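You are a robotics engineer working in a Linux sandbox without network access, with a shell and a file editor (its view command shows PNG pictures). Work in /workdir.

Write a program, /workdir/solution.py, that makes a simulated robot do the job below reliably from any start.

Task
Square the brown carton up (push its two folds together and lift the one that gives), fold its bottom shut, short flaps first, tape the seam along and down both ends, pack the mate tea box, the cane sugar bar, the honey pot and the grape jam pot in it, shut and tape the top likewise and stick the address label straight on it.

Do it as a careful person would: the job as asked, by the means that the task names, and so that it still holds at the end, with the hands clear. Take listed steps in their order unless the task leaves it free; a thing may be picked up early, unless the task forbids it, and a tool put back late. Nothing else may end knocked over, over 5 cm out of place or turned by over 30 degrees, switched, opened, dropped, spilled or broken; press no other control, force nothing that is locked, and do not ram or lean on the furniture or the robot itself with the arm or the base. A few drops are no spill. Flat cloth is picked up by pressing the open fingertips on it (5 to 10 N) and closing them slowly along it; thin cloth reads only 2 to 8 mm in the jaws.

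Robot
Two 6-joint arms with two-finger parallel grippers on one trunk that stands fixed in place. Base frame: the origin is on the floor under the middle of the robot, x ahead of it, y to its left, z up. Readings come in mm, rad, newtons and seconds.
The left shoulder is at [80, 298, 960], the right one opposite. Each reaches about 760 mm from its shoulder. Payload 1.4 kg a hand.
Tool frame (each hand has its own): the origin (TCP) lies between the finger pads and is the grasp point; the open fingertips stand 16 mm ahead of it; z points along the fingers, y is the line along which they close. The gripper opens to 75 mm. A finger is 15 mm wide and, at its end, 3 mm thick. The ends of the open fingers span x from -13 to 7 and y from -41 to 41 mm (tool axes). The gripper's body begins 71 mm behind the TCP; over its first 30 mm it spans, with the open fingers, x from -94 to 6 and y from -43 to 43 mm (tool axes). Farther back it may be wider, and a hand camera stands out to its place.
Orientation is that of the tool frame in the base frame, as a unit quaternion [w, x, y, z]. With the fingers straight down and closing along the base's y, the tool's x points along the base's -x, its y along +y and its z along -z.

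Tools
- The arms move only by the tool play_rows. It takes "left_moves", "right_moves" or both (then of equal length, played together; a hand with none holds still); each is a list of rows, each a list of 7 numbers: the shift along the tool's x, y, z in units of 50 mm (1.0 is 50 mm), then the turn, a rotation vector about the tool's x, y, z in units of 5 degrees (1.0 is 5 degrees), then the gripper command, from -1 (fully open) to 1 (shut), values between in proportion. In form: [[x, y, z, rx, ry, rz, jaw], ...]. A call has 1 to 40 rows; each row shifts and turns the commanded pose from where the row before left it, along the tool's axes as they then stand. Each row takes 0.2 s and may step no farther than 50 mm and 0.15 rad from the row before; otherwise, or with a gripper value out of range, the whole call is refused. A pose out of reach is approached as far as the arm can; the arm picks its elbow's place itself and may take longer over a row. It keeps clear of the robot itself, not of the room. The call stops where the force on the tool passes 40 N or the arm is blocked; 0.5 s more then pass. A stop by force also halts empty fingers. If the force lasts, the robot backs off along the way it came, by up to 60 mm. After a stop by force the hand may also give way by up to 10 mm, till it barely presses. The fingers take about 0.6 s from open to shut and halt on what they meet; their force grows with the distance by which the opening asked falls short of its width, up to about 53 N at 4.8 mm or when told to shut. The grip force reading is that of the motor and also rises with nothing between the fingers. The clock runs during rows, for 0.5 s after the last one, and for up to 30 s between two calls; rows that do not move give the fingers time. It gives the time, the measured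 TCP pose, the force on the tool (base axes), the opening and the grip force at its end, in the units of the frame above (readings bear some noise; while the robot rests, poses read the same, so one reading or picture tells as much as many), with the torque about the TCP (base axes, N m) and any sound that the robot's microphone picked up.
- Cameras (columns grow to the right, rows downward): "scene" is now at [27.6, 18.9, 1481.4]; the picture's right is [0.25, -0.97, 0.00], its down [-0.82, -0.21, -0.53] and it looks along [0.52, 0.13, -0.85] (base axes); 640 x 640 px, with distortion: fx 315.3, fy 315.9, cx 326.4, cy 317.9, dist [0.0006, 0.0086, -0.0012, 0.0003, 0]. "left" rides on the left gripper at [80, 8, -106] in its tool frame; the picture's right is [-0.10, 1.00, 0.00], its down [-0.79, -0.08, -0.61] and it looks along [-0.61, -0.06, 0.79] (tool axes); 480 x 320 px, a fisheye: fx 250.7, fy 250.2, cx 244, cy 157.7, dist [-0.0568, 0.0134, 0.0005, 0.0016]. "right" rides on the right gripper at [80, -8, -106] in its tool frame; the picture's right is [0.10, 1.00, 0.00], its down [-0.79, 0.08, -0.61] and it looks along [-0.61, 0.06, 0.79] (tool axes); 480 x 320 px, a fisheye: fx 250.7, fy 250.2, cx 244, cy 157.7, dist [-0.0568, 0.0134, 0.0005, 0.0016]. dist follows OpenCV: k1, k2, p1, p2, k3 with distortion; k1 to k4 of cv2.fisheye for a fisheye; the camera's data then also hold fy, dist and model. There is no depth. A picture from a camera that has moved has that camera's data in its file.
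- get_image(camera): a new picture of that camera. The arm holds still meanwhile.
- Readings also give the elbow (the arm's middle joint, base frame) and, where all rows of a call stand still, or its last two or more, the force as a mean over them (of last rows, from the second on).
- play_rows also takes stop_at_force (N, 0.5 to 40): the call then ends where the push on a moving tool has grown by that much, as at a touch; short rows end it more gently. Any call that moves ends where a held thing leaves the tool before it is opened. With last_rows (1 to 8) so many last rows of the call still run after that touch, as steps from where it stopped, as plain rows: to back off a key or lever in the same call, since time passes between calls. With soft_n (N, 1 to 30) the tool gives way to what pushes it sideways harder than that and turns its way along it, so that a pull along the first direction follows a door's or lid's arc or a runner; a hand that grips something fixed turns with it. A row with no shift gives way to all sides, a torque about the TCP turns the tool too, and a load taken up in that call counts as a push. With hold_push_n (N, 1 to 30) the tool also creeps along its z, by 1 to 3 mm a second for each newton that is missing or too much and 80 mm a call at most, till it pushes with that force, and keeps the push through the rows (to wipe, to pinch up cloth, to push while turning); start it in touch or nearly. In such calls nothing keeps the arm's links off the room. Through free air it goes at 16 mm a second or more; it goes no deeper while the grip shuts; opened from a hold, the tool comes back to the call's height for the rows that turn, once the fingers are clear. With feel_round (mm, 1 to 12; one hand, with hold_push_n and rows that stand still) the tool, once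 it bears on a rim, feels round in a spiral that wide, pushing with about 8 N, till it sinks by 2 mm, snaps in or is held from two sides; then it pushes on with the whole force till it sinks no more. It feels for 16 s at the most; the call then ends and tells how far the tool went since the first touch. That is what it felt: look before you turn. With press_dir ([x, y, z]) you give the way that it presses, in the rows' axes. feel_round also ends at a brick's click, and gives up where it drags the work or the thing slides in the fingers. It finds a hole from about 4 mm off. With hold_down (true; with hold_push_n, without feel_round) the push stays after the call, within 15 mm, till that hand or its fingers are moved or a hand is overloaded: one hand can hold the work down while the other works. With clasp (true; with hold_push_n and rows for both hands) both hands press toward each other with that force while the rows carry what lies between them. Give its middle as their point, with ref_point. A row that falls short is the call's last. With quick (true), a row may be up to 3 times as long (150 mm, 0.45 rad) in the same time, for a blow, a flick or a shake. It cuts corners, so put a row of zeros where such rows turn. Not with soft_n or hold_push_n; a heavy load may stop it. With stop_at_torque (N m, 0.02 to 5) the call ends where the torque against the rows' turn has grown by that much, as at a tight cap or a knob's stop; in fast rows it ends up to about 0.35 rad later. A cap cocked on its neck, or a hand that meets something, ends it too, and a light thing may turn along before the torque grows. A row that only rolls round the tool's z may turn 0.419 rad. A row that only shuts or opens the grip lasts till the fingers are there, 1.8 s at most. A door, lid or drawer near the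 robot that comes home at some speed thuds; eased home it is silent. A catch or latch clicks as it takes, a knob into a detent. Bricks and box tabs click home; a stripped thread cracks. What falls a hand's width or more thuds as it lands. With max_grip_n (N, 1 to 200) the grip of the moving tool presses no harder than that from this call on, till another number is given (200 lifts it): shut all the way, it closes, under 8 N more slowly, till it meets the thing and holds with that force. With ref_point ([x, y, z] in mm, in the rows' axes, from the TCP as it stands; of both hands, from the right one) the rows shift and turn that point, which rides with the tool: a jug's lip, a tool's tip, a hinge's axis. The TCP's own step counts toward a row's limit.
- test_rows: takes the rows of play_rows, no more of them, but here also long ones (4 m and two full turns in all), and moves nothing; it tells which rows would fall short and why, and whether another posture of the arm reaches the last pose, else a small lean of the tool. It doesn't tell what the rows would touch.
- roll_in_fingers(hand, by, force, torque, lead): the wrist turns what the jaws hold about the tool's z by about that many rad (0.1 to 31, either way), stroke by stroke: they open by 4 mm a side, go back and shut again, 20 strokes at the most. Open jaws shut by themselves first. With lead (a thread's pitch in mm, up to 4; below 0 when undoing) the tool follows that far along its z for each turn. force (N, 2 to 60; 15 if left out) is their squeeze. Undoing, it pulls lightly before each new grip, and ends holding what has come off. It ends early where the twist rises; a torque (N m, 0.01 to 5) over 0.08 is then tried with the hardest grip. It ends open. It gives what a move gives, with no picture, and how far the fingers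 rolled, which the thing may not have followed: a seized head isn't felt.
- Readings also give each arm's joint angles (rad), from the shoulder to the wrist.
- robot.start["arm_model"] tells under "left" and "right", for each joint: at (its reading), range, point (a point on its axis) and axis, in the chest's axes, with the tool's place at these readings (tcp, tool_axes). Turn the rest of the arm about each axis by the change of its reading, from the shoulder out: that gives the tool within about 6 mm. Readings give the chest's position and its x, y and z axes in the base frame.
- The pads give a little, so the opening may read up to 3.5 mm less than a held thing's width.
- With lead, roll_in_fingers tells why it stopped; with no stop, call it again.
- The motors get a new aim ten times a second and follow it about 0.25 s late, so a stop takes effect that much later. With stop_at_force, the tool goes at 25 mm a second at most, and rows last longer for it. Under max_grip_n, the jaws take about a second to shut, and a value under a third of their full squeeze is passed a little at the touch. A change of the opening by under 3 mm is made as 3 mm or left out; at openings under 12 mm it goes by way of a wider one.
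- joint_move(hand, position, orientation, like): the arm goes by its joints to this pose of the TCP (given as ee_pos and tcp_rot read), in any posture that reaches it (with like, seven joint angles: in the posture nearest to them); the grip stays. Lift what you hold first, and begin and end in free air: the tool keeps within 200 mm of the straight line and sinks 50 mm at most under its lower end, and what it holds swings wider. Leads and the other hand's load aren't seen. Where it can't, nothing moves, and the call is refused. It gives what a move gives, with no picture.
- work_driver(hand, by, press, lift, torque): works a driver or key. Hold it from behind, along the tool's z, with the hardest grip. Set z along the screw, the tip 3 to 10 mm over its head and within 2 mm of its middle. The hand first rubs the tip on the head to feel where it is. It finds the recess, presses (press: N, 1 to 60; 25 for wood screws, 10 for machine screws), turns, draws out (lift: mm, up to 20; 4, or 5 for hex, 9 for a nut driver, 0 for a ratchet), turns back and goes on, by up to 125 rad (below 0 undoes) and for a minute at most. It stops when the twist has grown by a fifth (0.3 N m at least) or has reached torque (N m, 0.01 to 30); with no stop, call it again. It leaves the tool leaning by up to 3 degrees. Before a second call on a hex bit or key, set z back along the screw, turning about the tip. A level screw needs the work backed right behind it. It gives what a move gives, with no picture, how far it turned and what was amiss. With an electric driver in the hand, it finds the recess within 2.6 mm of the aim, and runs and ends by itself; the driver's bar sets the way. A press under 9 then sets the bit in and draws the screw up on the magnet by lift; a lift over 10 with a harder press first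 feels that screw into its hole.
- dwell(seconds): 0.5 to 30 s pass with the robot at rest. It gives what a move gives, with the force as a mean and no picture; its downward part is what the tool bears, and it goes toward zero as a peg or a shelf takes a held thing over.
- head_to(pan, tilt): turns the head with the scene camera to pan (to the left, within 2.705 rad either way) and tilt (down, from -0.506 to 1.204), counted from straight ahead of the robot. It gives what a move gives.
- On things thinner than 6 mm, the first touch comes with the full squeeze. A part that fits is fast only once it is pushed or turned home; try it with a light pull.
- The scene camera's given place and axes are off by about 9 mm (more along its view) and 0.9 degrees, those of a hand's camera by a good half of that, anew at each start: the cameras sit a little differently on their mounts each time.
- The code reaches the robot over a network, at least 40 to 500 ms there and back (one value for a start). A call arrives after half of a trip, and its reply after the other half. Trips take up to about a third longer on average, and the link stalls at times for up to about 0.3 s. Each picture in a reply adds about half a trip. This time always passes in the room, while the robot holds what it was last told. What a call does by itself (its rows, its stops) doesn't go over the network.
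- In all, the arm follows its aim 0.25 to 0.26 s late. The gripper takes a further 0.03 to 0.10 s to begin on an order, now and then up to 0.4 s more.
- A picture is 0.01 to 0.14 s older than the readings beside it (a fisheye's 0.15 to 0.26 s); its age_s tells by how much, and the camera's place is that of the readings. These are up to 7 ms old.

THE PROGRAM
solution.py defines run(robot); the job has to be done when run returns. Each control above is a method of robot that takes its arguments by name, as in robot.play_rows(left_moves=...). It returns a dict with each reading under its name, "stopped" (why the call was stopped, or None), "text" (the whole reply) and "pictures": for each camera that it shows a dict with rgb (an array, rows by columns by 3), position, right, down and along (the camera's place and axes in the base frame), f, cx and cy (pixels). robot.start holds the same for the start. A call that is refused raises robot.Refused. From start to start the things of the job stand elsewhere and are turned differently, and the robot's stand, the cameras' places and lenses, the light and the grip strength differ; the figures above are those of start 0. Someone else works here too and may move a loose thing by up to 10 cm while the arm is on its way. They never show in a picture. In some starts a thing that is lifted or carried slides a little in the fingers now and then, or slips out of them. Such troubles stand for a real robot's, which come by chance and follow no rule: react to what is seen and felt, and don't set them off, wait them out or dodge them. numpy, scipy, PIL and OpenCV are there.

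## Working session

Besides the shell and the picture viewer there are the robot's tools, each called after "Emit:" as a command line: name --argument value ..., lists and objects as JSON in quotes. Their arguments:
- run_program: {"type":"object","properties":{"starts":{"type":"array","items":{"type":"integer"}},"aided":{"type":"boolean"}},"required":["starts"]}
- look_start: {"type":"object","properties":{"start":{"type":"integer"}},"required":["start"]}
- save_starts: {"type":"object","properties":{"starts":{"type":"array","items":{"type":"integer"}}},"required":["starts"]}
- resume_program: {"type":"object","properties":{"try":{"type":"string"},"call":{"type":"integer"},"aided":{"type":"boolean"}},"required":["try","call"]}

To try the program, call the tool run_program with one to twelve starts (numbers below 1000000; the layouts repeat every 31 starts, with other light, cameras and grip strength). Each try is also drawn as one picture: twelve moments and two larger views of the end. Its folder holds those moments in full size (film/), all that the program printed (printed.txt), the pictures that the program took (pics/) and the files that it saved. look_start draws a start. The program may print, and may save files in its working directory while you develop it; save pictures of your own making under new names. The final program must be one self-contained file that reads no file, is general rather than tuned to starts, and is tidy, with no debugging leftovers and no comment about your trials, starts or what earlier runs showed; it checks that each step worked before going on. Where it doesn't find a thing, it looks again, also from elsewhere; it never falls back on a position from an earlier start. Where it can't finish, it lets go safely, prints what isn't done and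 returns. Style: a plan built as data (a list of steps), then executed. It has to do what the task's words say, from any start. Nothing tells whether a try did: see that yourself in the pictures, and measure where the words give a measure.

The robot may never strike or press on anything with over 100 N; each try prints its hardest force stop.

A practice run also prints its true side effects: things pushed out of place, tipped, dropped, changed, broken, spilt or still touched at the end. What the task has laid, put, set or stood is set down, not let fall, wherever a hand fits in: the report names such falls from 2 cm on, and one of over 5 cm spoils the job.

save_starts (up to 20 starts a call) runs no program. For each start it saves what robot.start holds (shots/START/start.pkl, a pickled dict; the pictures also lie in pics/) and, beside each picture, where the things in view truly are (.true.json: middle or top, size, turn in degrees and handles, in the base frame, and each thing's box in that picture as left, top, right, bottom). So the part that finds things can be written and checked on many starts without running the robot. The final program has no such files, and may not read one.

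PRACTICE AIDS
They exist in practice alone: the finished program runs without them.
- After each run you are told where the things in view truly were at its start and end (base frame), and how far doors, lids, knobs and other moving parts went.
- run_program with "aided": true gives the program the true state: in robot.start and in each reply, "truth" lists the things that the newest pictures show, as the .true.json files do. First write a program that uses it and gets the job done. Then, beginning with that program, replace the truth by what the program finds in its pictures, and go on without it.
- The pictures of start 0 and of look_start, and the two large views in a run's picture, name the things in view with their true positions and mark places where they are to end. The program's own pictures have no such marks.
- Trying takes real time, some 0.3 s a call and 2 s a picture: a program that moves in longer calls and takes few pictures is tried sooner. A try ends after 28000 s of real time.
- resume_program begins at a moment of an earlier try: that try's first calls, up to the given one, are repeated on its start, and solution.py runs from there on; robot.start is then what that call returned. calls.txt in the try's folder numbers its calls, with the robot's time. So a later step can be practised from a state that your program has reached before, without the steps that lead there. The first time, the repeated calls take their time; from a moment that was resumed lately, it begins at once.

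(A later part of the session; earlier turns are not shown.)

Emit:
run_program --starts '[2,10,13,17,22,28,5,6,9,14,20,25]' --aided true

```text
start 2: the program ran to its end; ended at 961 s after 426 calls; force stops 0; side effects: none; picture: runs/107_start2/film.png
truly, at the start (base frame, mm): brown carton middle [409.0, 89.0, 742.0], turned -66.0 degrees; mate tea box middle [329.0, 490.0, 761.0], turned -87.0 degrees; brown carton inside top [368.0, 71.0, 818.0], turned -66.0 degrees; cane sugar bar middle [512.0, 492.0, 758.0], turned -74.0 degrees; honey pot middle [553.0, -250.0, 763.0], turned -73.0 degrees; grape jam pot middle [368.0, -206.0, 763.0], turned 76.0 degrees; address label middle [400.0, 320.0, 815.0], turned -93.0 degrees; brown carton front bottom flap middle [328.0, 53.0, 742.0], turned to 0.0 degrees (shut 90.0, open 0.0); brown carton left bottom flap middle [317.0, 86.0, 748.0], turned to 0.0 degrees (shut 90.0, open 0.0); brown carton back bottom flap middle [389.0, -84.0, 751.0], turned to 0.0 degrees (shut 90.0, open 0.0); brown carton left wall middle [395.0, 121.0, 748.0], turned to 2.0 degrees (shut 90.0, open 0.0); brown carton back wall middle [470.0, -48.0, 751.0], turned to 178.0 degrees (shut 90.0, open 0.0); brown carton left top flap middle [472.0, 156.0, 748.0], turned to 0.0 degrees (shut 90.0, open 0.0); brown carton front top flap middle [490.0, 126.0, 742.0], turned to 0.0 degrees (shut 90.0, open 0.0); brown carton back top flap middle [551.0, -11.0, 751.0], turned to 0.0 degrees (shut 90.0, open 0.0); label feeder middle [426.0, 319.0, 777.0], turned -93.0 degrees
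truly, at the end (base frame, mm): brown carton middle [385.0, -54.0, 792.0], turned 105.0 degrees; mate tea box middle [335.0, 499.0, 761.0], turned -144.0 degrees; cane sugar bar middle [512.0, 492.0, 758.0], turned -74.0 degrees; honey pot middle [488.0, -352.0, 763.0], turned 143.0 degrees; grape jam pot middle [388.0, -327.0, 763.0], turned 54.0 degrees; address label middle [400.0, 320.0, 815.0], turned -93.0 degrees; label feeder middle [426.0, 319.0, 777.0], turned -93.0 degrees; red tape gun middle [505.0, -533.0, 769.0], turned 40.0 degrees; brown carton left top flap middle [488.0, -142.0, 878.0], turned to 0.1 degrees (shut 90.0, open 0.0); brown carton front top flap middle [385.0, -54.0, 881.0], turned to 0.7 degrees (shut 90.0, open 0.0); brown carton right top flap middle [430.0, 73.0, 878.0], turned to 1.3 degrees (shut 90.0, open 0.0)
truly, parts that move: brown carton front bottom flap turns from 90 (shut) to 0 (open) degrees: 0 at the start, -1.8 to 90.3 on the way, 90 at the end; brown carton left bottom flap turns from 90 (shut) to 0 (open) degrees: 0 at the start, -0.1 to 144.1 on the way, 89.7 at the end; brown carton back bottom flap turns from 90 (shut) to 0 (open) degrees: 0 at the start, -2.9 to 90.3 on the way, 89.8 at the end; brown carton left wall turns from 90 (shut) to 0 (open) degrees: 2 at the start, 2 to 135 on the way, 89.9 at the end; brown carton back wall turns from 90 (shut) to 0 (open) degrees: 178 at the start, 45 to 178 on the way, 90.1 at the end; brown carton left top flap turns from 90 (shut) to 0 (open) degrees: 0 at the start, -1 to 1.9 on the way, 0.1 at the end; brown carton front top flap turns from 90 (shut) to 0 (open) degrees: 0 at the start, 0 to 2.2 on the way, 0.7 at the end; brown carton back top flap turns from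 90 (shut) to 0 (open) degrees: 0 at the start, -0.3 to 2.1 on the way, 0.3 at the end
Trouble lay the tape gun ready stopped in row 9 (right hand): the held thing left the tool; the commanded pose is now the measured one
Trouble pack the tea there is no room or reach to move the tea
Trouble pack the tea there is no room or reach to move the tea
Trouble pack the tea there is no room or reach to move the tea
Trouble pack the tea there is no room or reach to move the tea
Trouble pack the tea there is no room or reach to move the tea

start 10: the program ran to its end; ended at 1251 s after 580 calls; force stops 0; side effects: none; picture: runs/107_start10/film.png
truly, at the start (base frame, mm): brown carton middle [517.0, 30.0, 742.0], turned -89.0 degrees; mate tea box middle [491.0, 473.0, 761.0], turned 149.0 degrees; brown carton inside top [472.0, 30.0, 818.0], turned -89.0 degrees; cane sugar bar middle [453.0, 306.0, 758.0], turned -35.0 degrees; honey pot middle [399.0, -278.0, 763.0], turned -11.0 degrees; grape jam pot middle [507.0, -296.0, 763.0], turned 139.0 degrees; address label middle [599.0, 282.0, 815.0], turned -73.0 degrees; brown carton back bottom flap middle [430.0, -121.0, 751.0], turned to 0.0 degrees (shut 90.0, open 0.0); brown carton front bottom flap middle [428.0, 29.0, 742.0], turned to 0.0 degrees (shut 90.0, open 0.0); brown carton left bottom flap middle [431.0, 64.0, 748.0], turned to 0.0 degrees (shut 90.0, open 0.0); brown carton back wall middle [519.0, -120.0, 751.0], turned to 178.0 degrees (shut 90.0, open 0.0); brown carton left wall middle [516.0, 65.0, 748.0], turned to 2.0 degrees (shut 90.0, open 0.0); brown carton back top flap middle [608.0, -118.0, 751.0], turned to 0.0 degrees (shut 90.0, open 0.0); brown carton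 front top flap middle [605.0, 32.0, 742.0], turned to 0.0 degrees (shut 90.0, open 0.0); brown carton left top flap middle [601.0, 67.0, 748.0], turned to 0.0 degrees (shut 90.0, open 0.0)
truly, at the end (base frame, mm): brown carton middle [395.0, -74.0, 792.0], turned 153.0 degrees; brown carton inside top [429.0, -6.0, 748.0], turned 153.0 degrees; cane sugar bar middle [460.0, -60.0, 765.0], turned -29.0 degrees; address label middle [435.0, 12.0, 845.0], turned -113.0 degrees; red tape gun middle [501.0, -415.0, 769.0], turned 1.0 degrees
truly, parts that move: brown carton back bottom flap turns from 90 (shut) to 0 (open) degrees: 0 at the start, -2.8 to 90.3 on the way, 90 at the end; brown carton front bottom flap turns from 90 (shut) to 0 (open) degrees: 0 at the start, -12.7 to 90.3 on the way, 90 at the end; brown carton left bottom flap turns from 90 (shut) to 0 (open) degrees: 0 at the start, 0 to 142.1 on the way, 89.7 at the end; brown carton back wall turns from 90 (shut) to 0 (open) degrees: 178 at the start, 45 to 178 on the way, 90 at the end; brown carton left wall turns from 90 (shut) to 0 (open) degrees: 2 at the start, 2 to 135 on the way, 90 at the end; brown carton back top flap turns from 90 (shut) to 0 (open) degrees: 0 at the start, -2.1 to 90.3 on the way, 90.1 at the end; brown carton front top flap turns from 90 (shut) to 0 (open) degrees: 0 at the start, -1.5 to 90.3 on the way, 90.1 at the end; brown carton left top flap turns from 90 (shut) to 0 (open) degrees: 0 at the start, -1.1 to 127.4 on the way, 90 at the end

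start 13: the program ran to its end; ended at 1537 s after 658 calls; force stops 0; side effects: none; picture: runs/107_start13/film.png
truly, at the start (base frame, mm): brown carton middle [398.0, -43.0, 742.0], turned 5.0 degrees; mate tea box middle [384.0, 538.0, 761.0], turned 137.0 degrees; brown carton inside top [401.0, -87.0, 818.0], turned 5.0 degrees; cane sugar bar middle [446.0, 395.0, 758.0], turned 134.0 degrees; honey pot middle [386.0, -247.0, 763.0], turned 178.0 degrees; grape jam pot middle [498.0, -239.0, 763.0], turned 57.0 degrees; address label middle [405.0, 239.0, 815.0], turned -112.0 degrees; label feeder middle [430.0, 229.0, 777.0], turned -112.0 degrees; brown carton left bottom flap middle [369.0, -130.0, 748.0], turned to 0.0 degrees (shut 90.0, open 0.0); brown carton left wall middle [363.0, -45.0, 748.0], turned to 2.0 degrees (shut 90.0, open 0.0); brown carton front bottom flap middle [405.0, -131.0, 742.0], turned to 0.0 degrees (shut 90.0, open 0.0); brown carton left top flap middle [356.0, 39.0, 748.0], turned to 0.0 degrees (shut 90.0, open 0.0); brown carton front top flap middle [391.0, 46.0, 742.0], turned to 0.0 degrees (shut 90.0, open 0.0); brown carton back bottom flap middle [554.0, -119.0, 751.0], turned to 0.0 degrees (shut 90.0, open 0.0); brown carton back wall middle [547.0, -31.0, 751.0], turned to 178.0 degrees (shut 90.0, open 0.0); brown carton back top flap middle [540.0, 58.0, 751.0], turned to 0.0 degrees (shut 90.0, open 0.0)
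truly, at the end (base frame, mm): brown carton middle [371.0, -84.0, 792.0], turned 154.0 degrees; brown carton inside top [405.0, -15.0, 748.0], turned 154.0 degrees; cane sugar bar middle [445.0, -73.0, 765.0], turned 152.0 degrees; address label middle [413.0, 15.0, 845.0], turned -119.0 degrees; red tape gun middle [447.0, -371.0, 769.0], turned 4.0 degrees; label feeder middle [430.0, 229.0, 777.0], turned -112.0 degrees
truly, parts that move: brown carton left bottom flap turns from 90 (shut) to 0 (open) degrees: 0 at the start, 0 to 145.3 on the way, 89.7 at the end; brown carton left wall turns from 90 (shut) to 0 (open) degrees: 2 at the start, 2 to 135 on the way, 89.2 at the end; brown carton front bottom flap turns from 90 (shut) to 0 (open) degrees: 0 at the start, -1.5 to 90.3 on the way, 89.9 at the end; brown carton left top flap turns from 90 (shut) to 0 (open) degrees: 0 at the start, -0.4 to 123.8 on the way, 89.9 at the end; brown carton front top flap turns from 90 (shut) to 0 (open) degrees: 0 at the start, -4.2 to 90.3 on the way, 90 at the end; brown carton back bottom flap turns from 90 (shut) to 0 (open) degrees: 0 at the start, -2.3 to 90.3 on the way, 90 at the end; brown carton back wall turns from 90 (shut) to 0 (open) degrees: 178 at the start, 45 to 178 on the way, 90.9 at the end; brown carton back top flap turns from 90 (shut) to 0 (open) degrees: 0 at the start, -2.8 to 90.3 on the way, 90 at the end
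Trouble square the carton up the carton stayed flat

start 17: the program ran to its end; ended at 1561 s after 760 calls; force stops 0; side effects: farm carton on the floor; farm sugar on the floor; farm honey on the floor; farm jam on the floor; picture: runs/107_start17/film.png
truly, at the start (base frame, mm): brown carton middle [502.0, 126.0, 742.0], turned -73.0 degrees; mate tea box middle [474.0, 324.0, 761.0], turned -43.0 degrees; brown carton inside top [460.0, 113.0, 818.0], turned -73.0 degrees; cane sugar bar middle [500.0, 505.0, 758.0], turned 80.0 degrees; honey pot middle [414.0, -195.0, 763.0], turned -102.0 degrees; grape jam pot middle [546.0, -199.0, 763.0], turned -103.0 degrees; address label middle [688.0, 361.0, 815.0], turned -68.0 degrees; red tape gun middle [553.0, -316.0, 769.0], turned 2.0 degrees; brown carton right bottom flap middle [475.0, -75.0, 744.0], turned to -0.0 degrees (shut 90.0, open 0.0); brown carton back bottom flap middle [461.0, -43.0, 751.0], turned to 0.0 degrees (shut 90.0, open 0.0)
truly, at the end (base frame, mm): brown carton middle [344.0, -11.0, 113.0], turned 112.0 degrees; cane sugar bar middle [321.0, 53.0, 51.0], turned 20.0 degrees; address label middle [254.0, 68.0, 112.0], turned -67.0 degrees; red tape gun middle [551.0, -315.0, 769.0], turned 1.0 degrees
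truly, parts that move: brown carton right bottom flap turns from 90 (shut) to 0 (open) degrees: -0 at the start, -1.4 to 142 on the way, 89.7 at the end; brown carton back bottom flap turns from 90 (shut) to 0 (open) degrees: 0 at the start, -2.6 to 90.3 on the way, 90 at the end; brown carton left wall turns from 90 (shut) to 0 (open) degrees: 2 at the start, 2 to 135 on the way, 90 at the end; brown carton left bottom flap turns from 90 (shut) to 0 (open) degrees: 0 at the start, -0.2 to 144.8 on the way, 89.7 at the end; brown carton left top flap turns from 90 (shut) to 0 (open) degrees: 0 at the start, -1.5 to 126.9 on the way, 89.8 at the end; brown carton front bottom flap turns from 90 (shut) to 0 (open) degrees: 0 at the start, -10.6 to 90.3 on the way, 90.1 at the end; brown carton front top flap turns from 90 (shut) to 0 (open) degrees: 0 at the start, -4.6 to 90.3 on the way, 90.1 at the end; brown carton back wall turns from 90 (shut) to 0 (open) degrees: 178 at the start, 45 to 178 on the way, 90 at the end
Trouble square the carton up the carton stayed flat
Trouble square the carton up the carton stayed flat
Trouble stick the label on the label is not on the carton
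Trouble stick the label on the label is not on the carton
Trouble stick the label on the label is not on the carton
Trouble stick the label on the label is not on the carton
Trouble stick the label on the label is not on the carton

start 22: the program ran to its end; ended at 1409 s after 647 calls; force stops 0; side effects: none; picture: runs/107_start22/film.png
truly, at the start (base frame, mm): mate tea box middle [398.0, 176.0, 761.0], turned -141.0 degrees; brown carton inside top [494.0, -1.0, 818.0], turned -119.0 degrees; cane sugar bar middle [526.0, 342.0, 758.0], turned -47.0 degrees; honey pot middle [386.0, -330.0, 763.0], turned 79.0 degrees; grape jam pot middle [526.0, -347.0, 763.0], turned -152.0 degrees; address label middle [636.0, 203.0, 815.0], turned -92.0 degrees; brown carton back bottom flap middle [383.0, -111.0, 751.0], turned to 0.0 degrees (shut 90.0, open 0.0); brown carton back wall middle [461.0, -154.0, 751.0], turned to 178.0 degrees (shut 90.0, open 0.0); brown carton front bottom flap middle [455.0, 20.0, 742.0], turned to 0.0 degrees (shut 90.0, open 0.0); brown carton left bottom flap middle [475.0, 49.0, 748.0], turned to 0.0 degrees (shut 90.0, open 0.0); brown carton back top flap middle [539.0, -196.0, 751.0], turned to 0.0 degrees (shut 90.0, open 0.0); brown carton left wall middle [550.0, 8.0, 748.0], turned to 2.0 degrees (shut 90.0, open 0.0); brown carton front top flap middle [611.0, -65.0, 742.0], turned to 0.0 degrees (shut 90.0, open 0.0); brown carton left top flap middle [624.0, -32.0, 748.0], turned to 0.0 degrees (shut 90.0, open 0.0); label feeder middle [662.0, 202.0, 777.0], turned -92.0 degrees; red tape gun middle [503.0, -466.0, 769.0], turned 2.0 degrees
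truly, at the end (base frame, mm): brown carton middle [393.0, -71.0, 792.0], turned 155.0 degrees; brown carton inside top [426.0, -2.0, 748.0], turned 155.0 degrees; cane sugar bar middle [462.0, -56.0, 765.0], turned -26.0 degrees; address label middle [435.0, 22.0, 845.0], turned -114.0 degrees; red tape gun middle [505.0, -466.0, 769.0], turned 1.0 degrees
truly, parts that move: brown carton back bottom flap turns from 90 (shut) to 0 (open) degrees: 0 at the start, -4 to 90.3 on the way, 90 at the end; brown carton back wall turns from 90 (shut) to 0 (open) degrees: 178 at the start, 45 to 178 on the way, 90 at the end; brown carton front bottom flap turns from 90 (shut) to 0 (open) degrees: 0 at the start, -10.2 to 90.3 on the way, 90 at the end; brown carton left bottom flap turns from 90 (shut) to 0 (open) degrees: 0 at the start, -0.6 to 141.4 on the way, 89.7 at the end; brown carton back top flap turns from 90 (shut) to 0 (open) degrees: 0 at the start, -2.6 to 90.3 on the way, 90 at the end; brown carton left wall turns from 90 (shut) to 0 (open) degrees: 2 at the start, 2 to 135 on the way, 90 at the end; brown carton front top flap turns from 90 (shut) to 0 (open) degrees: 0 at the start, -10.5 to 90.3 on the way, 90.1 at the end; brown carton left top flap turns from 90 (shut) to 0 (open) degrees: 0 at the start, -1.5 to 123.1 on the way, 89.8 at the end
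Trouble pack the honey the honey is not where it was
Trouble fold the top shut a long flap stands open

start 28: the program ran to its end; ended at 1285 s after 603 calls; force stops 0; side effects: none; picture: runs/107_start28/film.png
truly, at the start (base frame, mm): brown carton middle [508.0, 72.0, 742.0], turned -81.0 degrees; mate tea box middle [526.0, 323.0, 761.0], turned -28.0 degrees; brown carton inside top [464.0, 65.0, 818.0], turned -81.0 degrees; cane sugar bar middle [517.0, 464.0, 758.0], turned -107.0 degrees; honey pot middle [486.0, -248.0, 763.0], turned -66.0 degrees; grape jam pot middle [736.0, -232.0, 763.0], turned -34.0 degrees; address label middle [717.0, 323.0, 815.0], turned -57.0 degrees; brown carton back bottom flap middle [444.0, -90.0, 751.0], turned to 0.0 degrees (shut 90.0, open 0.0); brown carton front bottom flap middle [420.0, 58.0, 742.0], turned to 0.0 degrees (shut 90.0, open 0.0); brown carton left bottom flap middle [419.0, 93.0, 748.0], turned to 0.0 degrees (shut 90.0, open 0.0); brown carton back wall middle [532.0, -76.0, 751.0], turned to 178.0 degrees (shut 90.0, open 0.0); brown carton left wall middle [502.0, 107.0, 748.0], turned to 2.0 degrees (shut 90.0, open 0.0); brown carton back top flap middle [619.0, -62.0, 751.0], turned to 0.0 degrees (shut 90.0, open 0.0); brown carton front top flap middle [596.0, 86.0, 742.0], turned to 0.0 degrees (shut 90.0, open 0.0); brown carton left top flap middle [586.0, 120.0, 748.0], turned to 0.0 degrees (shut 90.0, open 0.0)
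truly, at the end (base frame, mm): brown carton middle [401.0, -41.0, 793.0], turned 105.0 degrees; mate tea box middle [512.0, -63.0, 768.0], turned -77.0 degrees; cane sugar bar middle [501.0, 477.0, 758.0], turned -159.0 degrees; honey pot middle [487.0, -372.0, 763.0], turned -92.0 degrees; grape jam pot middle [670.0, -349.0, 763.0], turned -55.0 degrees; address label middle [717.0, 323.0, 815.0], turned -57.0 degrees; red tape gun middle [507.0, -531.0, 769.0], turned 40.0 degrees; brown carton left top flap middle [504.0, -129.0, 878.0], turned to 0.1 degrees (shut 90.0, open 0.0); brown carton right top flap middle [447.0, 87.0, 878.0], turned to 1.2 degrees (shut 90.0, open 0.0)
truly, parts that move: brown carton back bottom flap turns from 90 (shut) to 0 (open) degrees: 0 at the start, -3.2 to 90.3 on the way, 89.8 at the end; brown carton front bottom flap turns from 90 (shut) to 0 (open) degrees: 0 at the start, -1.5 to 90.3 on the way, 90.2 at the end; brown carton left bottom flap turns from 90 (shut) to 0 (open) degrees: 0 at the start, -0.7 to 145.6 on the way, 89.7 at the end; brown carton back wall turns from 90 (shut) to 0 (open) degrees: 178 at the start, 45 to 178 on the way, 90.7 at the end; brown carton left wall turns from 90 (shut) to 0 (open) degrees: 2 at the start, 2 to 135 on the way, 89.3 at the end; brown carton back top flap turns from 90 (shut) to 0 (open) degrees: 0 at the start, -0.6 to 1.5 on the way, 0.1 at the end; brown carton front top flap turns from 90 (shut) to 0 (open) degrees: 0 at the start, -1.2 to 4.6 on the way, -0.7 at the end; brown carton left top flap turns from 90 (shut) to 0 (open) degrees: 0 at the start, -1.6 to 2.6 on the way, 0.1 at the end
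Trouble make room for the work the tea is not where it was
Trouble make room for the work the jam is not where it was
Trouble pack the tea there is no room or reach to move the tea
Trouble pack the sugar there is no room or reach to move the sugar
Trouble pack the sugar there is no room or reach to move the sugar
Trouble pack the sugar there is no room or reach to move the sugar
Trouble pack the sugar there is no room or reach to move the sugar
Trouble pack the sugar there is no room or reach to move the sugar

start 5: the program ran to its end; ended at 746 s after 298 calls; force stops 0; side effects: none; picture: runs/107_start5/film.png
truly, at the start (base frame, mm): brown carton middle [423.0, -1.0, 742.0], turned -76.0 degrees; mate tea box middle [645.0, 262.0, 761.0], turned -159.0 degrees; brown carton inside top [380.0, -11.0, 818.0], turned -76.0 degrees; cane sugar bar middle [397.0, 318.0, 758.0], turned 39.0 degrees; honey pot middle [362.0, -393.0, 763.0], turned 47.0 degrees; grape jam pot middle [581.0, -316.0, 763.0], turned 133.0 degrees; address label middle [689.0, 104.0, 815.0], turned -81.0 degrees; red tape gun middle [504.0, -516.0, 769.0], turned 2.0 degrees; brown carton right bottom flap middle [385.0, -201.0, 744.0], turned to -0.0 degrees (shut 90.0, open 0.0); brown carton back bottom flap middle [373.0, -167.0, 751.0], turned to 0.0 degrees (shut 90.0, open 0.0); brown carton right wall middle [468.0, -180.0, 744.0], turned to 2.0 degrees (shut 90.0, open 0.0)
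truly, at the end (base frame, mm): brown carton middle [420.0, -99.0, 866.0], turned -27.0 degrees; mate tea box middle [580.0, 329.0, 761.0], turned -177.0 degrees; cane sugar bar middle [397.0, 318.0, 758.0], turned 39.0 degrees; honey pot middle [362.0, -393.0, 763.0], turned 47.0 degrees; grape jam pot middle [636.0, -320.0, 763.0], turned 124.0 degrees; address label middle [689.0, 104.0, 815.0], turned -81.0 degrees; brown carton front bottom flap middle [434.0, -72.0, 940.0], turned to 53.0 degrees (shut 90.0, open 0.0)
truly, parts that move: brown carton right bottom flap turns from 90 (shut) to 0 (open) degrees: -0 at the start, -1 to 143.1 on the way, 87.3 at the end; brown carton back bottom flap turns from 90 (shut) to 0 (open) degrees: 0 at the start, -2.1 to 89.2 on the way, 51.8 at the end; brown carton right wall turns from 90 (shut) to 0 (open) degrees: 2 at the start, 2 to 135 on the way, 89.6 at the end; brown carton left top flap turns from 90 (shut) to 0 (open) degrees: 0 at the start, 0 to 3.9 on the way, 1.1 at the end; brown carton left wall turns from 90 (shut) to 0 (open) degrees: 2 at the start, 2 to 135 on the way, 89.6 at the end; brown carton front top flap turns from 90 (shut) to 0 (open) degrees: 0 at the start, 0 to 3.4 on the way, 1.3 at the end; brown carton left bottom flap turns from 90 (shut) to 0 (open) degrees: 0 at the start, -0.6 to 143.4 on the way, 87.4 at the end; brown carton front bottom flap turns from 90 (shut) to 0 (open) degrees: 0 at the start, -1.9 to 90.3 on the way, 53 at the end
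Trouble tape the bottom stopped in row 19 (right hand): the held thing left the tool; the commanded pose is now the measured one
Trouble tape the bottom the gun is nowhere to be seen
Trouble tape the bottom the gun is nowhere to be seen
Trouble tape the bottom the gun is nowhere to be seen
Trouble tape the bottom the gun is nowhere to be seen

start 6: the program ran to its end; ended at 1307 s after 626 calls; force stops 0; side effects: none; picture: runs/107_start6/film.png
truly, at the start (base frame, mm): mate tea box middle [436.0, 352.0, 761.0], turned -58.0 degrees; brown carton inside top [408.0, 165.0, 818.0], turned -91.0 degrees; cane sugar bar middle [571.0, 371.0, 758.0], turned -83.0 degrees; honey pot middle [400.0, -154.0, 763.0], turned 12.0 degrees; grape jam pot middle [570.0, -195.0, 763.0], turned 174.0 degrees; address label middle [695.0, 328.0, 815.0], turned -89.0 degrees; brown carton back bottom flap middle [362.0, 15.0, 751.0], turned to 0.0 degrees (shut 90.0, open 0.0); brown carton left bottom flap middle [368.0, 200.0, 748.0], turned to 0.0 degrees (shut 90.0, open 0.0); brown carton back wall middle [450.0, 14.0, 751.0], turned to 178.0 degrees (shut 90.0, open 0.0); brown carton front bottom flap middle [364.0, 165.0, 742.0], turned to 0.0 degrees (shut 90.0, open 0.0); brown carton left wall middle [453.0, 199.0, 748.0], turned to 2.0 degrees (shut 90.0, open 0.0); brown carton back top flap middle [539.0, 13.0, 751.0], turned to 0.0 degrees (shut 90.0, open 0.0); brown carton left top flap middle [538.0, 198.0, 748.0], turned to 0.0 degrees (shut 90.0, open 0.0); brown carton front top flap middle [541.0, 163.0, 742.0], turned to 0.0 degrees (shut 90.0, open 0.0); red tape gun middle [553.0, -316.0, 769.0], turned 2.0 degrees
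truly, at the end (base frame, mm): brown carton middle [411.0, -75.0, 792.0], turned 150.0 degrees; brown carton inside top [449.0, -9.0, 748.0], turned 150.0 degrees; cane sugar bar middle [481.0, -61.0, 765.0], turned 149.0 degrees; address label middle [459.0, 16.0, 845.0], turned -119.0 degrees; red tape gun middle [548.0, -314.0, 769.0], turned 0.0 degrees
truly, parts that move: brown carton back bottom flap turns from 90 (shut) to 0 (open) degrees: 0 at the start, -3.4 to 90.3 on the way, 90 at the end; brown carton left bottom flap turns from 90 (shut) to 0 (open) degrees: 0 at the start, -0.7 to 136 on the way, 89.7 at the end; brown carton back wall turns from 90 (shut) to 0 (open) degrees: 178 at the start, 45 to 178 on the way, 89.9 at the end; brown carton front bottom flap turns from 90 (shut) to 0 (open) degrees: 0 at the start, -1.5 to 90.3 on the way, 90 at the end; brown carton left wall turns from 90 (shut) to 0 (open) degrees: 2 at the start, 2 to 135 on the way, 90.2 at the end; brown carton back top flap turns from 90 (shut) to 0 (open) degrees: 0 at the start, -3.2 to 90.3 on the way, 90 at the end; brown carton left top flap turns from 90 (shut) to 0 (open) degrees: 0 at the start, -0.7 to 129.3 on the way, 90 at the end; brown carton front top flap turns from 90 (shut) to 0 (open) degrees: 0 at the start, -10.1 to 90.3 on the way, 90.1 at the end

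start 9: the program ran to its end; ended at 1709 s after 702 calls; force stops 0; side effects: none; picture: runs/107_start9/film.png
truly, at the start (base frame, mm): brown carton middle [511.0, 56.0, 742.0], turned -91.0 degrees; mate tea box middle [577.0, 256.0, 761.0], turned 130.0 degrees; brown carton inside top [467.0, 57.0, 818.0], turned -91.0 degrees; cane sugar bar middle [481.0, 406.0, 758.0], turned -27.0 degrees; honey pot middle [482.0, -279.0, 763.0], turned -140.0 degrees; grape jam pot middle [574.0, -274.0, 763.0], turned -95.0 degrees; address label middle [693.0, 267.0, 815.0], turned -103.0 degrees; brown carton back bottom flap middle [420.0, -92.0, 751.0], turned to 0.0 degrees (shut 90.0, open 0.0); brown carton front bottom flap middle [423.0, 58.0, 742.0], turned to 0.0 degrees (shut 90.0, open 0.0); brown carton left bottom flap middle [427.0, 93.0, 748.0], turned to 0.0 degrees (shut 90.0, open 0.0); brown carton back wall middle [509.0, -93.0, 751.0], turned to 178.0 degrees (shut 90.0, open 0.0); brown carton left wall middle [512.0, 92.0, 748.0], turned to 2.0 degrees (shut 90.0, open 0.0); brown carton back top flap middle [597.0, -95.0, 751.0], turned to 0.0 degrees (shut 90.0, open 0.0)
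truly, at the end (base frame, mm): brown carton middle [386.0, 22.0, 52.0], turned 174.0 degrees; brown carton inside top [393.0, 99.0, 8.0], turned 174.0 degrees; cane sugar bar middle [385.0, 99.0, 29.0], turned -10.0 degrees; address label middle [388.0, 126.0, 105.0], turned -96.0 degrees
truly, parts that move: brown carton back bottom flap turns from 90 (shut) to 0 (open) degrees: 0 at the start, -2.7 to 90.3 on the way, 90 at the end; brown carton front bottom flap turns from 90 (shut) to 0 (open) degrees: 0 at the start, -2.3 to 90.3 on the way, 90 at the end; brown carton left bottom flap turns from 90 (shut) to 0 (open) degrees: 0 at the start, -0.8 to 138.8 on the way, 89.7 at the end; brown carton back wall turns from 90 (shut) to 0 (open) degrees: 178 at the start, 45 to 178 on the way, 90.5 at the end; brown carton left wall turns from 90 (shut) to 0 (open) degrees: 2 at the start, 2 to 135 on the way, 89.5 at the end; brown carton back top flap turns from 90 (shut) to 0 (open) degrees: 0 at the start, -1.1 to 90.3 on the way, 90 at the end; brown carton left top flap turns from 90 (shut) to 0 (open) degrees: 0 at the start, -1.4 to 127.6 on the way, 89.7 at the end; brown carton front top flap turns from 90 (shut) to 0 (open) degrees: 0 at the start, -2 to 90.3 on the way, 90 at the end
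Trouble pack the tea there is no room or reach to move the tea
Trouble stick the label on the label is not straight
Trouble stick the label on the label is not straight
Trouble stick the label on the label is not on the carton
Trouble stick the label on the label is not on the carton
Trouble stick the label on the label is not on the carton

start 14: the program ran to its end; ended at 1274 s after 623 calls; force stops 0; side effects: none; picture: runs/107_start14/film.png
truly, at the start (base frame, mm): brown carton middle [474.0, 108.0, 742.0], turned -77.0 degrees; mate tea box middle [429.0, 305.0, 761.0], turned -50.0 degrees; brown carton inside top [431.0, 97.0, 818.0], turned -77.0 degrees; cane sugar bar middle [533.0, 362.0, 758.0], turned -68.0 degrees; honey pot middle [482.0, -218.0, 763.0], turned 106.0 degrees; grape jam pot middle [691.0, -245.0, 763.0], turned 94.0 degrees; address label middle [632.0, 295.0, 815.0], turned -94.0 degrees; brown carton back bottom flap middle [422.0, -59.0, 751.0], turned to 0.0 degrees (shut 90.0, open 0.0); brown carton front bottom flap middle [388.0, 87.0, 742.0], turned to 0.0 degrees (shut 90.0, open 0.0); brown carton back wall middle [509.0, -38.0, 751.0], turned to 178.0 degrees (shut 90.0, open 0.0); brown carton left bottom flap middle [384.0, 122.0, 748.0], turned to 0.0 degrees (shut 90.0, open 0.0); brown carton left wall middle [466.0, 142.0, 748.0], turned to 2.0 degrees (shut 90.0, open 0.0); brown carton back top flap middle [595.0, -18.0, 751.0], turned to 0.0 degrees (shut 90.0, open 0.0); brown carton front top flap middle [561.0, 128.0, 742.0], turned to 0.0 degrees (shut 90.0, open 0.0); brown carton left top flap middle [549.0, 161.0, 748.0], turned to 0.0 degrees (shut 90.0, open 0.0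); red tape gun middle [554.0, -366.0, 769.0], turned 2.0 degrees
truly, at the end (base frame, mm): brown carton middle [389.0, -74.0, 792.0], turned 152.0 degrees; brown carton inside top [425.0, -6.0, 748.0], turned 152.0 degrees; cane sugar bar middle [464.0, -56.0, 765.0], turned -30.0 degrees; grape jam pot middle [402.0, 43.0, 770.0], turned -154.0 degrees; address label middle [433.0, 21.0, 845.0], turned -118.0 degrees; red tape gun middle [550.0, -369.0, 769.0], turned 1.0 degrees
truly, parts that move: brown carton back bottom flap turns from 90 (shut) to 0 (open) degrees: 0 at the start, -1.7 to 90.3 on the way, 90 at the end; brown carton front bottom flap turns from 90 (shut) to 0 (open) degrees: 0 at the start, -1.5 to 90.3 on the way, 90 at the end; brown carton back wall turns from 90 (shut) to 0 (open) degrees: 178 at the start, 45 to 178 on the way, 90.6 at the end; brown carton left bottom flap turns from 90 (shut) to 0 (open) degrees: 0 at the start, -0.4 to 139.2 on the way, 89.7 at the end; brown carton left wall turns from 90 (shut) to 0 (open) degrees: 2 at the start, 2 to 135 on the way, 89.4 at the end; brown carton back top flap turns from 90 (shut) to 0 (open) degrees: 0 at the start, -3.6 to 90.3 on the way, 90.1 at the end; brown carton front top flap turns from 90 (shut) to 0 (open) degrees: 0 at the start, -2.2 to 90.3 on the way, 90.1 at the end; brown carton left top flap turns from 90 (shut) to 0 (open) degrees: 0 at the start, -2 to 127.3 on the way, 89.8 at the end

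start 20: the program ran to its end; ended at 1301 s after 574 calls; force stops 0; side effects: none; picture: runs/107_start20/film.png
truly, at the start (base frame, mm): brown carton middle [526.0, 58.0, 742.0], turned -92.0 degrees; mate tea box middle [516.0, 232.0, 761.0], turned 150.0 degrees; brown carton inside top [482.0, 60.0, 818.0], turned -92.0 degrees; cane sugar bar middle [530.0, 343.0, 758.0], turned 60.0 degrees; honey pot middle [431.0, -293.0, 763.0], turned 105.0 degrees; grape jam pot middle [529.0, -280.0, 763.0], turned -64.0 degrees; address label middle [678.0, 271.0, 815.0], turned -78.0 degrees; brown carton back bottom flap middle [433.0, -89.0, 751.0], turned to 0.0 degrees (shut 90.0, open 0.0); brown carton back wall middle [521.0, -92.0, 751.0], turned to 178.0 degrees (shut 90.0, open 0.0); brown carton front bottom flap middle [438.0, 61.0, 742.0], turned to 0.0 degrees (shut 90.0, open 0.0); brown carton left bottom flap middle [443.0, 96.0, 748.0], turned to 0.0 degrees (shut 90.0, open 0.0); brown carton left wall middle [528.0, 93.0, 748.0], turned to 2.0 degrees (shut 90.0, open 0.0); brown carton back top flap middle [610.0, -95.0, 751.0], turned to 0.0 degrees (shut 90.0, open 0.0); brown carton front top flap middle [615.0, 55.0, 742.0], turned to 0.0 degrees (shut 90.0, open 0.0); brown carton left top flap middle [612.0, 90.0, 748.0], turned to 0.0 degrees (shut 90.0, open 0.0)
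truly, at the end (base frame, mm): brown carton middle [378.0, -34.0, 792.0], turned 105.0 degrees; mate tea box middle [505.0, -58.0, 768.0], turned 104.0 degrees; cane sugar bar middle [435.0, -80.0, 765.0], turned -76.0 degrees; honey pot middle [422.0, 46.0, 770.0], turned -87.0 degrees; grape jam pot middle [662.0, -173.0, 763.0], turned -87.0 degrees; address label middle [678.0, 271.0, 815.0], turned -78.0 degrees; red tape gun middle [507.0, -529.0, 769.0], turned 40.0 degrees; brown carton right top flap middle [424.0, 94.0, 877.0], turned to -1.3 degrees (shut 90.0, open 0.0); brown carton left top flap middle [481.0, -122.0, 877.0], turned to 0.3 degrees (shut 90.0, open 0.0)
truly, parts that move: brown carton back bottom flap turns from 90 (shut) to 0 (open) degrees: 0 at the start, -2.5 to 90.3 on the way, 90 at the end; brown carton back wall turns from 90 (shut) to 0 (open) degrees: 178 at the start, 45 to 178 on the way, 90.1 at the end; brown carton front bottom flap turns from 90 (shut) to 0 (open) degrees: 0 at the start, -12 to 90.3 on the way, 90 at the end; brown carton left bottom flap turns from 90 (shut) to 0 (open) degrees: 0 at the start, 0 to 142.8 on the way, 89.7 at the end; brown carton left wall turns from 90 (shut) to 0 (open) degrees: 2 at the start, 2 to 135 on the way, 89.9 at the end; brown carton back top flap turns from 90 (shut) to 0 (open) degrees: 0 at the start, -1.6 to 1.1 on the way, -1.5 at the end; brown carton front top flap turns from 90 (shut) to 0 (open) degrees: 0 at the start, -1.9 to 2.3 on the way, -1.3 at the end; brown carton left top flap turns from 90 (shut) to 0 (open) degrees: 0 at the start, -2 to 2.3 on the way, 0.3 at the end
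Trouble pack the jam the jam met something on its way down
Trouble pack the jam the jam met something on its way down
Trouble pack the jam the jam met something on its way down
Trouble pack the jam the jam met something on its way down
Trouble pack the jam stopped in row 23 (right hand): the held thing left the tool; the commanded pose is now the measured one

start 25: the program ran to its end; ended at 1457 s after 656 calls; force stops 0; side effects: none; picture: runs/107_start25/film.png
truly, at the start (base frame, mm): mate tea box middle [458.0, 232.0, 761.0], turned -126.0 degrees; brown carton inside top [468.0, 55.0, 818.0], turned -108.0 degrees; cane sugar bar middle [495.0, 354.0, 758.0], turned -69.0 degrees; honey pot middle [640.0, -241.0, 763.0], turned -164.0 degrees; grape jam pot middle [442.0, -260.0, 763.0], turned -101.0 degrees; address label middle [609.0, 285.0, 815.0], turned -61.0 degrees; brown carton back bottom flap middle [380.0, -74.0, 751.0], turned to 0.0 degrees (shut 90.0, open 0.0); brown carton left bottom flap middle [441.0, 100.0, 748.0], turned to 0.0 degrees (shut 90.0, open 0.0); brown carton front bottom flap middle [426.0, 68.0, 742.0], turned to 0.0 degrees (shut 90.0, open 0.0); brown carton back wall middle [464.0, -102.0, 751.0], turned to 178.0 degrees (shut 90.0, open 0.0); brown carton left wall middle [522.0, 74.0, 748.0], turned to 2.0 degrees (shut 90.0, open 0.0); brown carton back top flap middle [549.0, -129.0, 751.0], turned to 0.0 degrees (shut 90.0, open 0.0); brown carton left top flap middle [602.0, 48.0, 748.0], turned to 0.0 degrees (shut 90.0, open 0.0); label feeder middle [631.0, 298.0, 777.0], turned -61.0 degrees; brown carton front top flap middle [595.0, 13.0, 742.0], turned to 0.0 degrees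 (shut 90.0, open 0.0)
truly, at the end (base frame, mm): brown carton middle [395.0, -78.0, 792.0], turned 155.0 degrees; brown carton inside top [427.0, -9.0, 748.0], turned 155.0 degrees; cane sugar bar middle [464.0, -63.0, 765.0], turned -24.0 degrees; address label middle [434.0, 14.0, 845.0], turned -115.0 degrees; red tape gun middle [551.0, -417.0, 769.0], turned 1.0 degrees
truly, parts that move: brown carton back bottom flap turns from 90 (shut) to 0 (open) degrees: 0 at the start, -3.4 to 90.3 on the way, 90 at the end; brown carton left bottom flap turns from 90 (shut) to 0 (open) degrees: 0 at the start, 0 to 148 on the way, 89.7 at the end; brown carton front bottom flap turns from 90 (shut) to 0 (open) degrees: 0 at the start, -1.6 to 90.3 on the way, 90 at the end; brown carton back wall turns from 90 (shut) to 0 (open) degrees: 178 at the start, 45 to 178 on the way, 90.1 at the end; brown carton left wall turns from 90 (shut) to 0 (open) degrees: 2 at the start, 2 to 135 on the way, 89.9 at the end; brown carton back top flap turns from 90 (shut) to 0 (open) degrees: 0 at the start, -2.6 to 90.3 on the way, 90 at the end; brown carton left top flap turns from 90 (shut) to 0 (open) degrees: 0 at the start, -1.5 to 124.9 on the way, 89.8 at the end; brown carton front top flap turns from 90 (shut) to 0 (open) degrees: 0 at the start, -1 to 90.3 on the way, 90.1 at the end
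Trouble make room for the work stopped in row 6 (right hand): the held thing left the tool; the commanded pose is now the measured one
```

```bash
cd /workdir; for d in runs/107_*; do echo "== $d"; grep -h "CLASP\|TROUBLE\|CRASH\|GAVE\|FINISHED\|HEARD\|STOP" $d/out.txt | cut -c1-150; done
```

```text
== runs/107_start10
CLASP 8
FINISHED
== runs/107_start13
CLASP 6
#140 TROUBLE square the carton up: the carton stayed flat [('succeeds', 2632), ('square_up', 1926)]
FINISHED
== runs/107_start14
CLASP 6
FINISHED
== runs/107_start17
CLASP 8
#127 TROUBLE square the carton up: the carton stayed flat [('succeeds', 2632), ('square_up', 1926)]
#159 TROUBLE square the carton up: the carton stayed flat [('succeeds', 2632), ('square_up', 1926)]
#693 HEARD thud, thud
#696 TROUBLE stick the label on: the label is not on the carton [('succeeds', 2632), ('smooth_label', 2421), ('find_label_on_carton', 2376)]
#712 TROUBLE stick the label on: the label is not on the carton [('succeeds', 2632), ('smooth_label', 2421), ('find_label_on_carton', 2376)]
#728 TROUBLE stick the label on: the label is not on the carton [('succeeds', 2632), ('smooth_label', 2421), ('find_label_on_carton', 2376)]
#744 TROUBLE stick the label on: the label is not on the carton [('succeeds', 2632), ('smooth_label', 2421), ('find_label_on_carton', 2376)]
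#760 TROUBLE stick the label on: the label is not on the carton [('succeeds', 2632), ('smooth_label', 2421), ('find_label_on_carton', 2376)]
GAVE UP stick the label on
== runs/107_start2
CLASP 6
#37 STOP stopped in row 9 (right hand): the held thing left the tool; the commanded pose is now the measured one
#37 TROUBLE lay the tape gun ready: stopped in row 9 (right hand): the held thing left the tool; the commanded pose is now the measured one [('travel'
#327 TROUBLE pack the tea: there is no room or reach to move the tea [('pack', 2621), ('pack', 2363), ('take_goods', 2307), ('sound', 1476)]
#350 TROUBLE pack the tea: there is no room or reach to move the tea [('pack', 2621), ('pack', 2363), ('take_goods', 2307), ('sound', 1476)]
#376 TROUBLE pack the tea: there is no room or reach to move the tea [('pack', 2621), ('pack', 2363), ('take_goods', 2307), ('sound', 1476)]
#401 TROUBLE pack the tea: there is no room or reach to move the tea [('pack', 2621), ('pack', 2363), ('take_goods', 2307), ('sound', 1476)]
#426 TROUBLE pack the tea: there is no room or reach to move the tea [('pack', 2621), ('pack', 2363), ('take_goods', 2307), ('sound', 1476)]
GAVE UP pack the tea
== runs/107_start20
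CLASP 7
#415 TROUBLE pack the jam: the jam met something on its way down [('succeeds', 2632), ('pack', 2621), ('pack', 2364), ('set_down', 2332)]
#452 TROUBLE pack the jam: the jam met something on its way down [('succeeds', 2632), ('pack', 2621), ('pack', 2364), ('set_down', 2332)]
#509 TROUBLE pack the jam: the jam met something on its way down [('succeeds', 2632), ('pack', 2621), ('pack', 2364), ('set_down', 2332)]
#544 TROUBLE pack the jam: the jam met something on its way down [('succeeds', 2632), ('pack', 2621), ('pack', 2364), ('set_down', 2332)]
#569 STOP stopped in row 23 (right hand): the held thing left the tool; the commanded pose is now the measured one
#569 HEARD thud
#569 TROUBLE pack the jam: stopped in row 23 (right hand): the held thing left the tool; the commanded pose is now the measured one [('travel', 524), 
GAVE UP pack the jam
== runs/107_start22
CLASP 6
#387 TROUBLE pack the honey: the honey is not where it was [('pack', 2621), ('pack', 2363), ('take_goods', 2309), ('confirm', 1813)]
#486 TROUBLE fold the top shut: a long flap stands open [('succeeds', 2632), ('fold_long_flaps', 2053)]
FINISHED
== runs/107_start25
CLASP 6
#78 STOP stopped in row 6 (right hand): the held thing left the tool; the commanded pose is now the measured one
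#78 TROUBLE make room for the work: stopped in row 6 (right hand): the held thing left the tool; the commanded pose is now the measured one [('take_go
FINISHED
== runs/107_start28
CLASP 7
#50 TROUBLE make room for the work: the tea is not where it was [('clear_away', 2355), ('park_goods', 2341), ('take_goods', 2309), ('confirm', 1813)]
#130 TROUBLE make room for the work: the jam is not where it was [('clear_away', 2355), ('park_goods', 2341), ('take_goods', 2309), ('confirm', 1813)]
#419 TROUBLE pack the tea: there is no room or reach to move the tea [('pack', 2362), ('park_goods', 2341), ('take_goods', 2307), ('sound', 1476)]
#493 TROUBLE pack the sugar: there is no room or reach to move the sugar [('pack', 2621), ('pack', 2363), ('take_goods', 2307), ('sound', 1476)]
#521 TROUBLE pack the sugar: there is no room or reach to move the sugar [('pack', 2621), ('pack', 2363), ('take_goods', 2307), ('sound', 1476)]
#548 TROUBLE pack the sugar: there is no room or reach to move the sugar [('pack', 2621), ('pack', 2363), ('take_goods', 2307), ('sound', 1476)]
#575 TROUBLE pack the sugar: there is no room or reach to move the sugar [('pack', 2621), ('pack', 2363), ('take_goods', 2307), ('sound', 1476)]
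#603 TROUBLE pack the sugar: there is no room or reach to move the sugar [('pack', 2621), ('pack', 2363), ('take_goods', 2307), ('sound', 1476)]
GAVE UP pack the sugar
== runs/107_start5
CLASP 6
#197 STOP stopped in row 19 (right hand): the held thing left the tool; the commanded pose is now the measured one
#197 HEARD thud
#197 TROUBLE tape the bottom: stopped in row 19 (right hand): the held thing left the tool; the commanded pose is now the measured one [('travel', 524
#225 TROUBLE tape the bottom: the gun is nowhere to be seen [('succeeds', 2632), ('ready_gun', 2160), ('locate', 1807)]
#248 TROUBLE tape the bottom: the gun is nowhere to be seen [('succeeds', 2632), ('ready_gun', 2160), ('locate', 1807)]
#271 TROUBLE tape the bottom: the gun is nowhere to be seen [('succeeds', 2632), ('ready_gun', 2160), ('locate', 1807)]
#294 TROUBLE tape the bottom: the gun is nowhere to be seen [('succeeds', 2632), ('ready_gun', 2160), ('locate', 1807)]
GAVE UP tape the bottom
== runs/107_start6
CLASP 8
FINISHED
== runs/107_start9
CLASP 6
#328 TROUBLE pack the tea: there is no room or reach to move the tea [('pack', 2362), ('park_goods', 2341), ('take_goods', 2307), ('sound', 1476)]
#638 TROUBLE stick the label on: the label is not straight [('succeeds', 2632), ('smooth_label', 2422)]
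#654 TROUBLE stick the label on: the label is not straight [('succeeds', 2632), ('smooth_label', 2422)]
#657 HEARD thud, thud
#658 HEARD thud
#670 TROUBLE stick the label on: the label is not on the carton [('succeeds', 2632), ('smooth_label', 2421), ('find_label_on_carton', 2376)]
#686 TROUBLE stick the label on: the label is not on the carton [('succeeds', 2632), ('smooth_label', 2421), ('find_label_on_carton', 2376)]
#702 TROUBLE stick the label on: the label is not on the carton [('succeeds', 2632), ('smooth_label', 2421), ('find_label_on_carton', 2376)]
GAVE UP stick the label on
```

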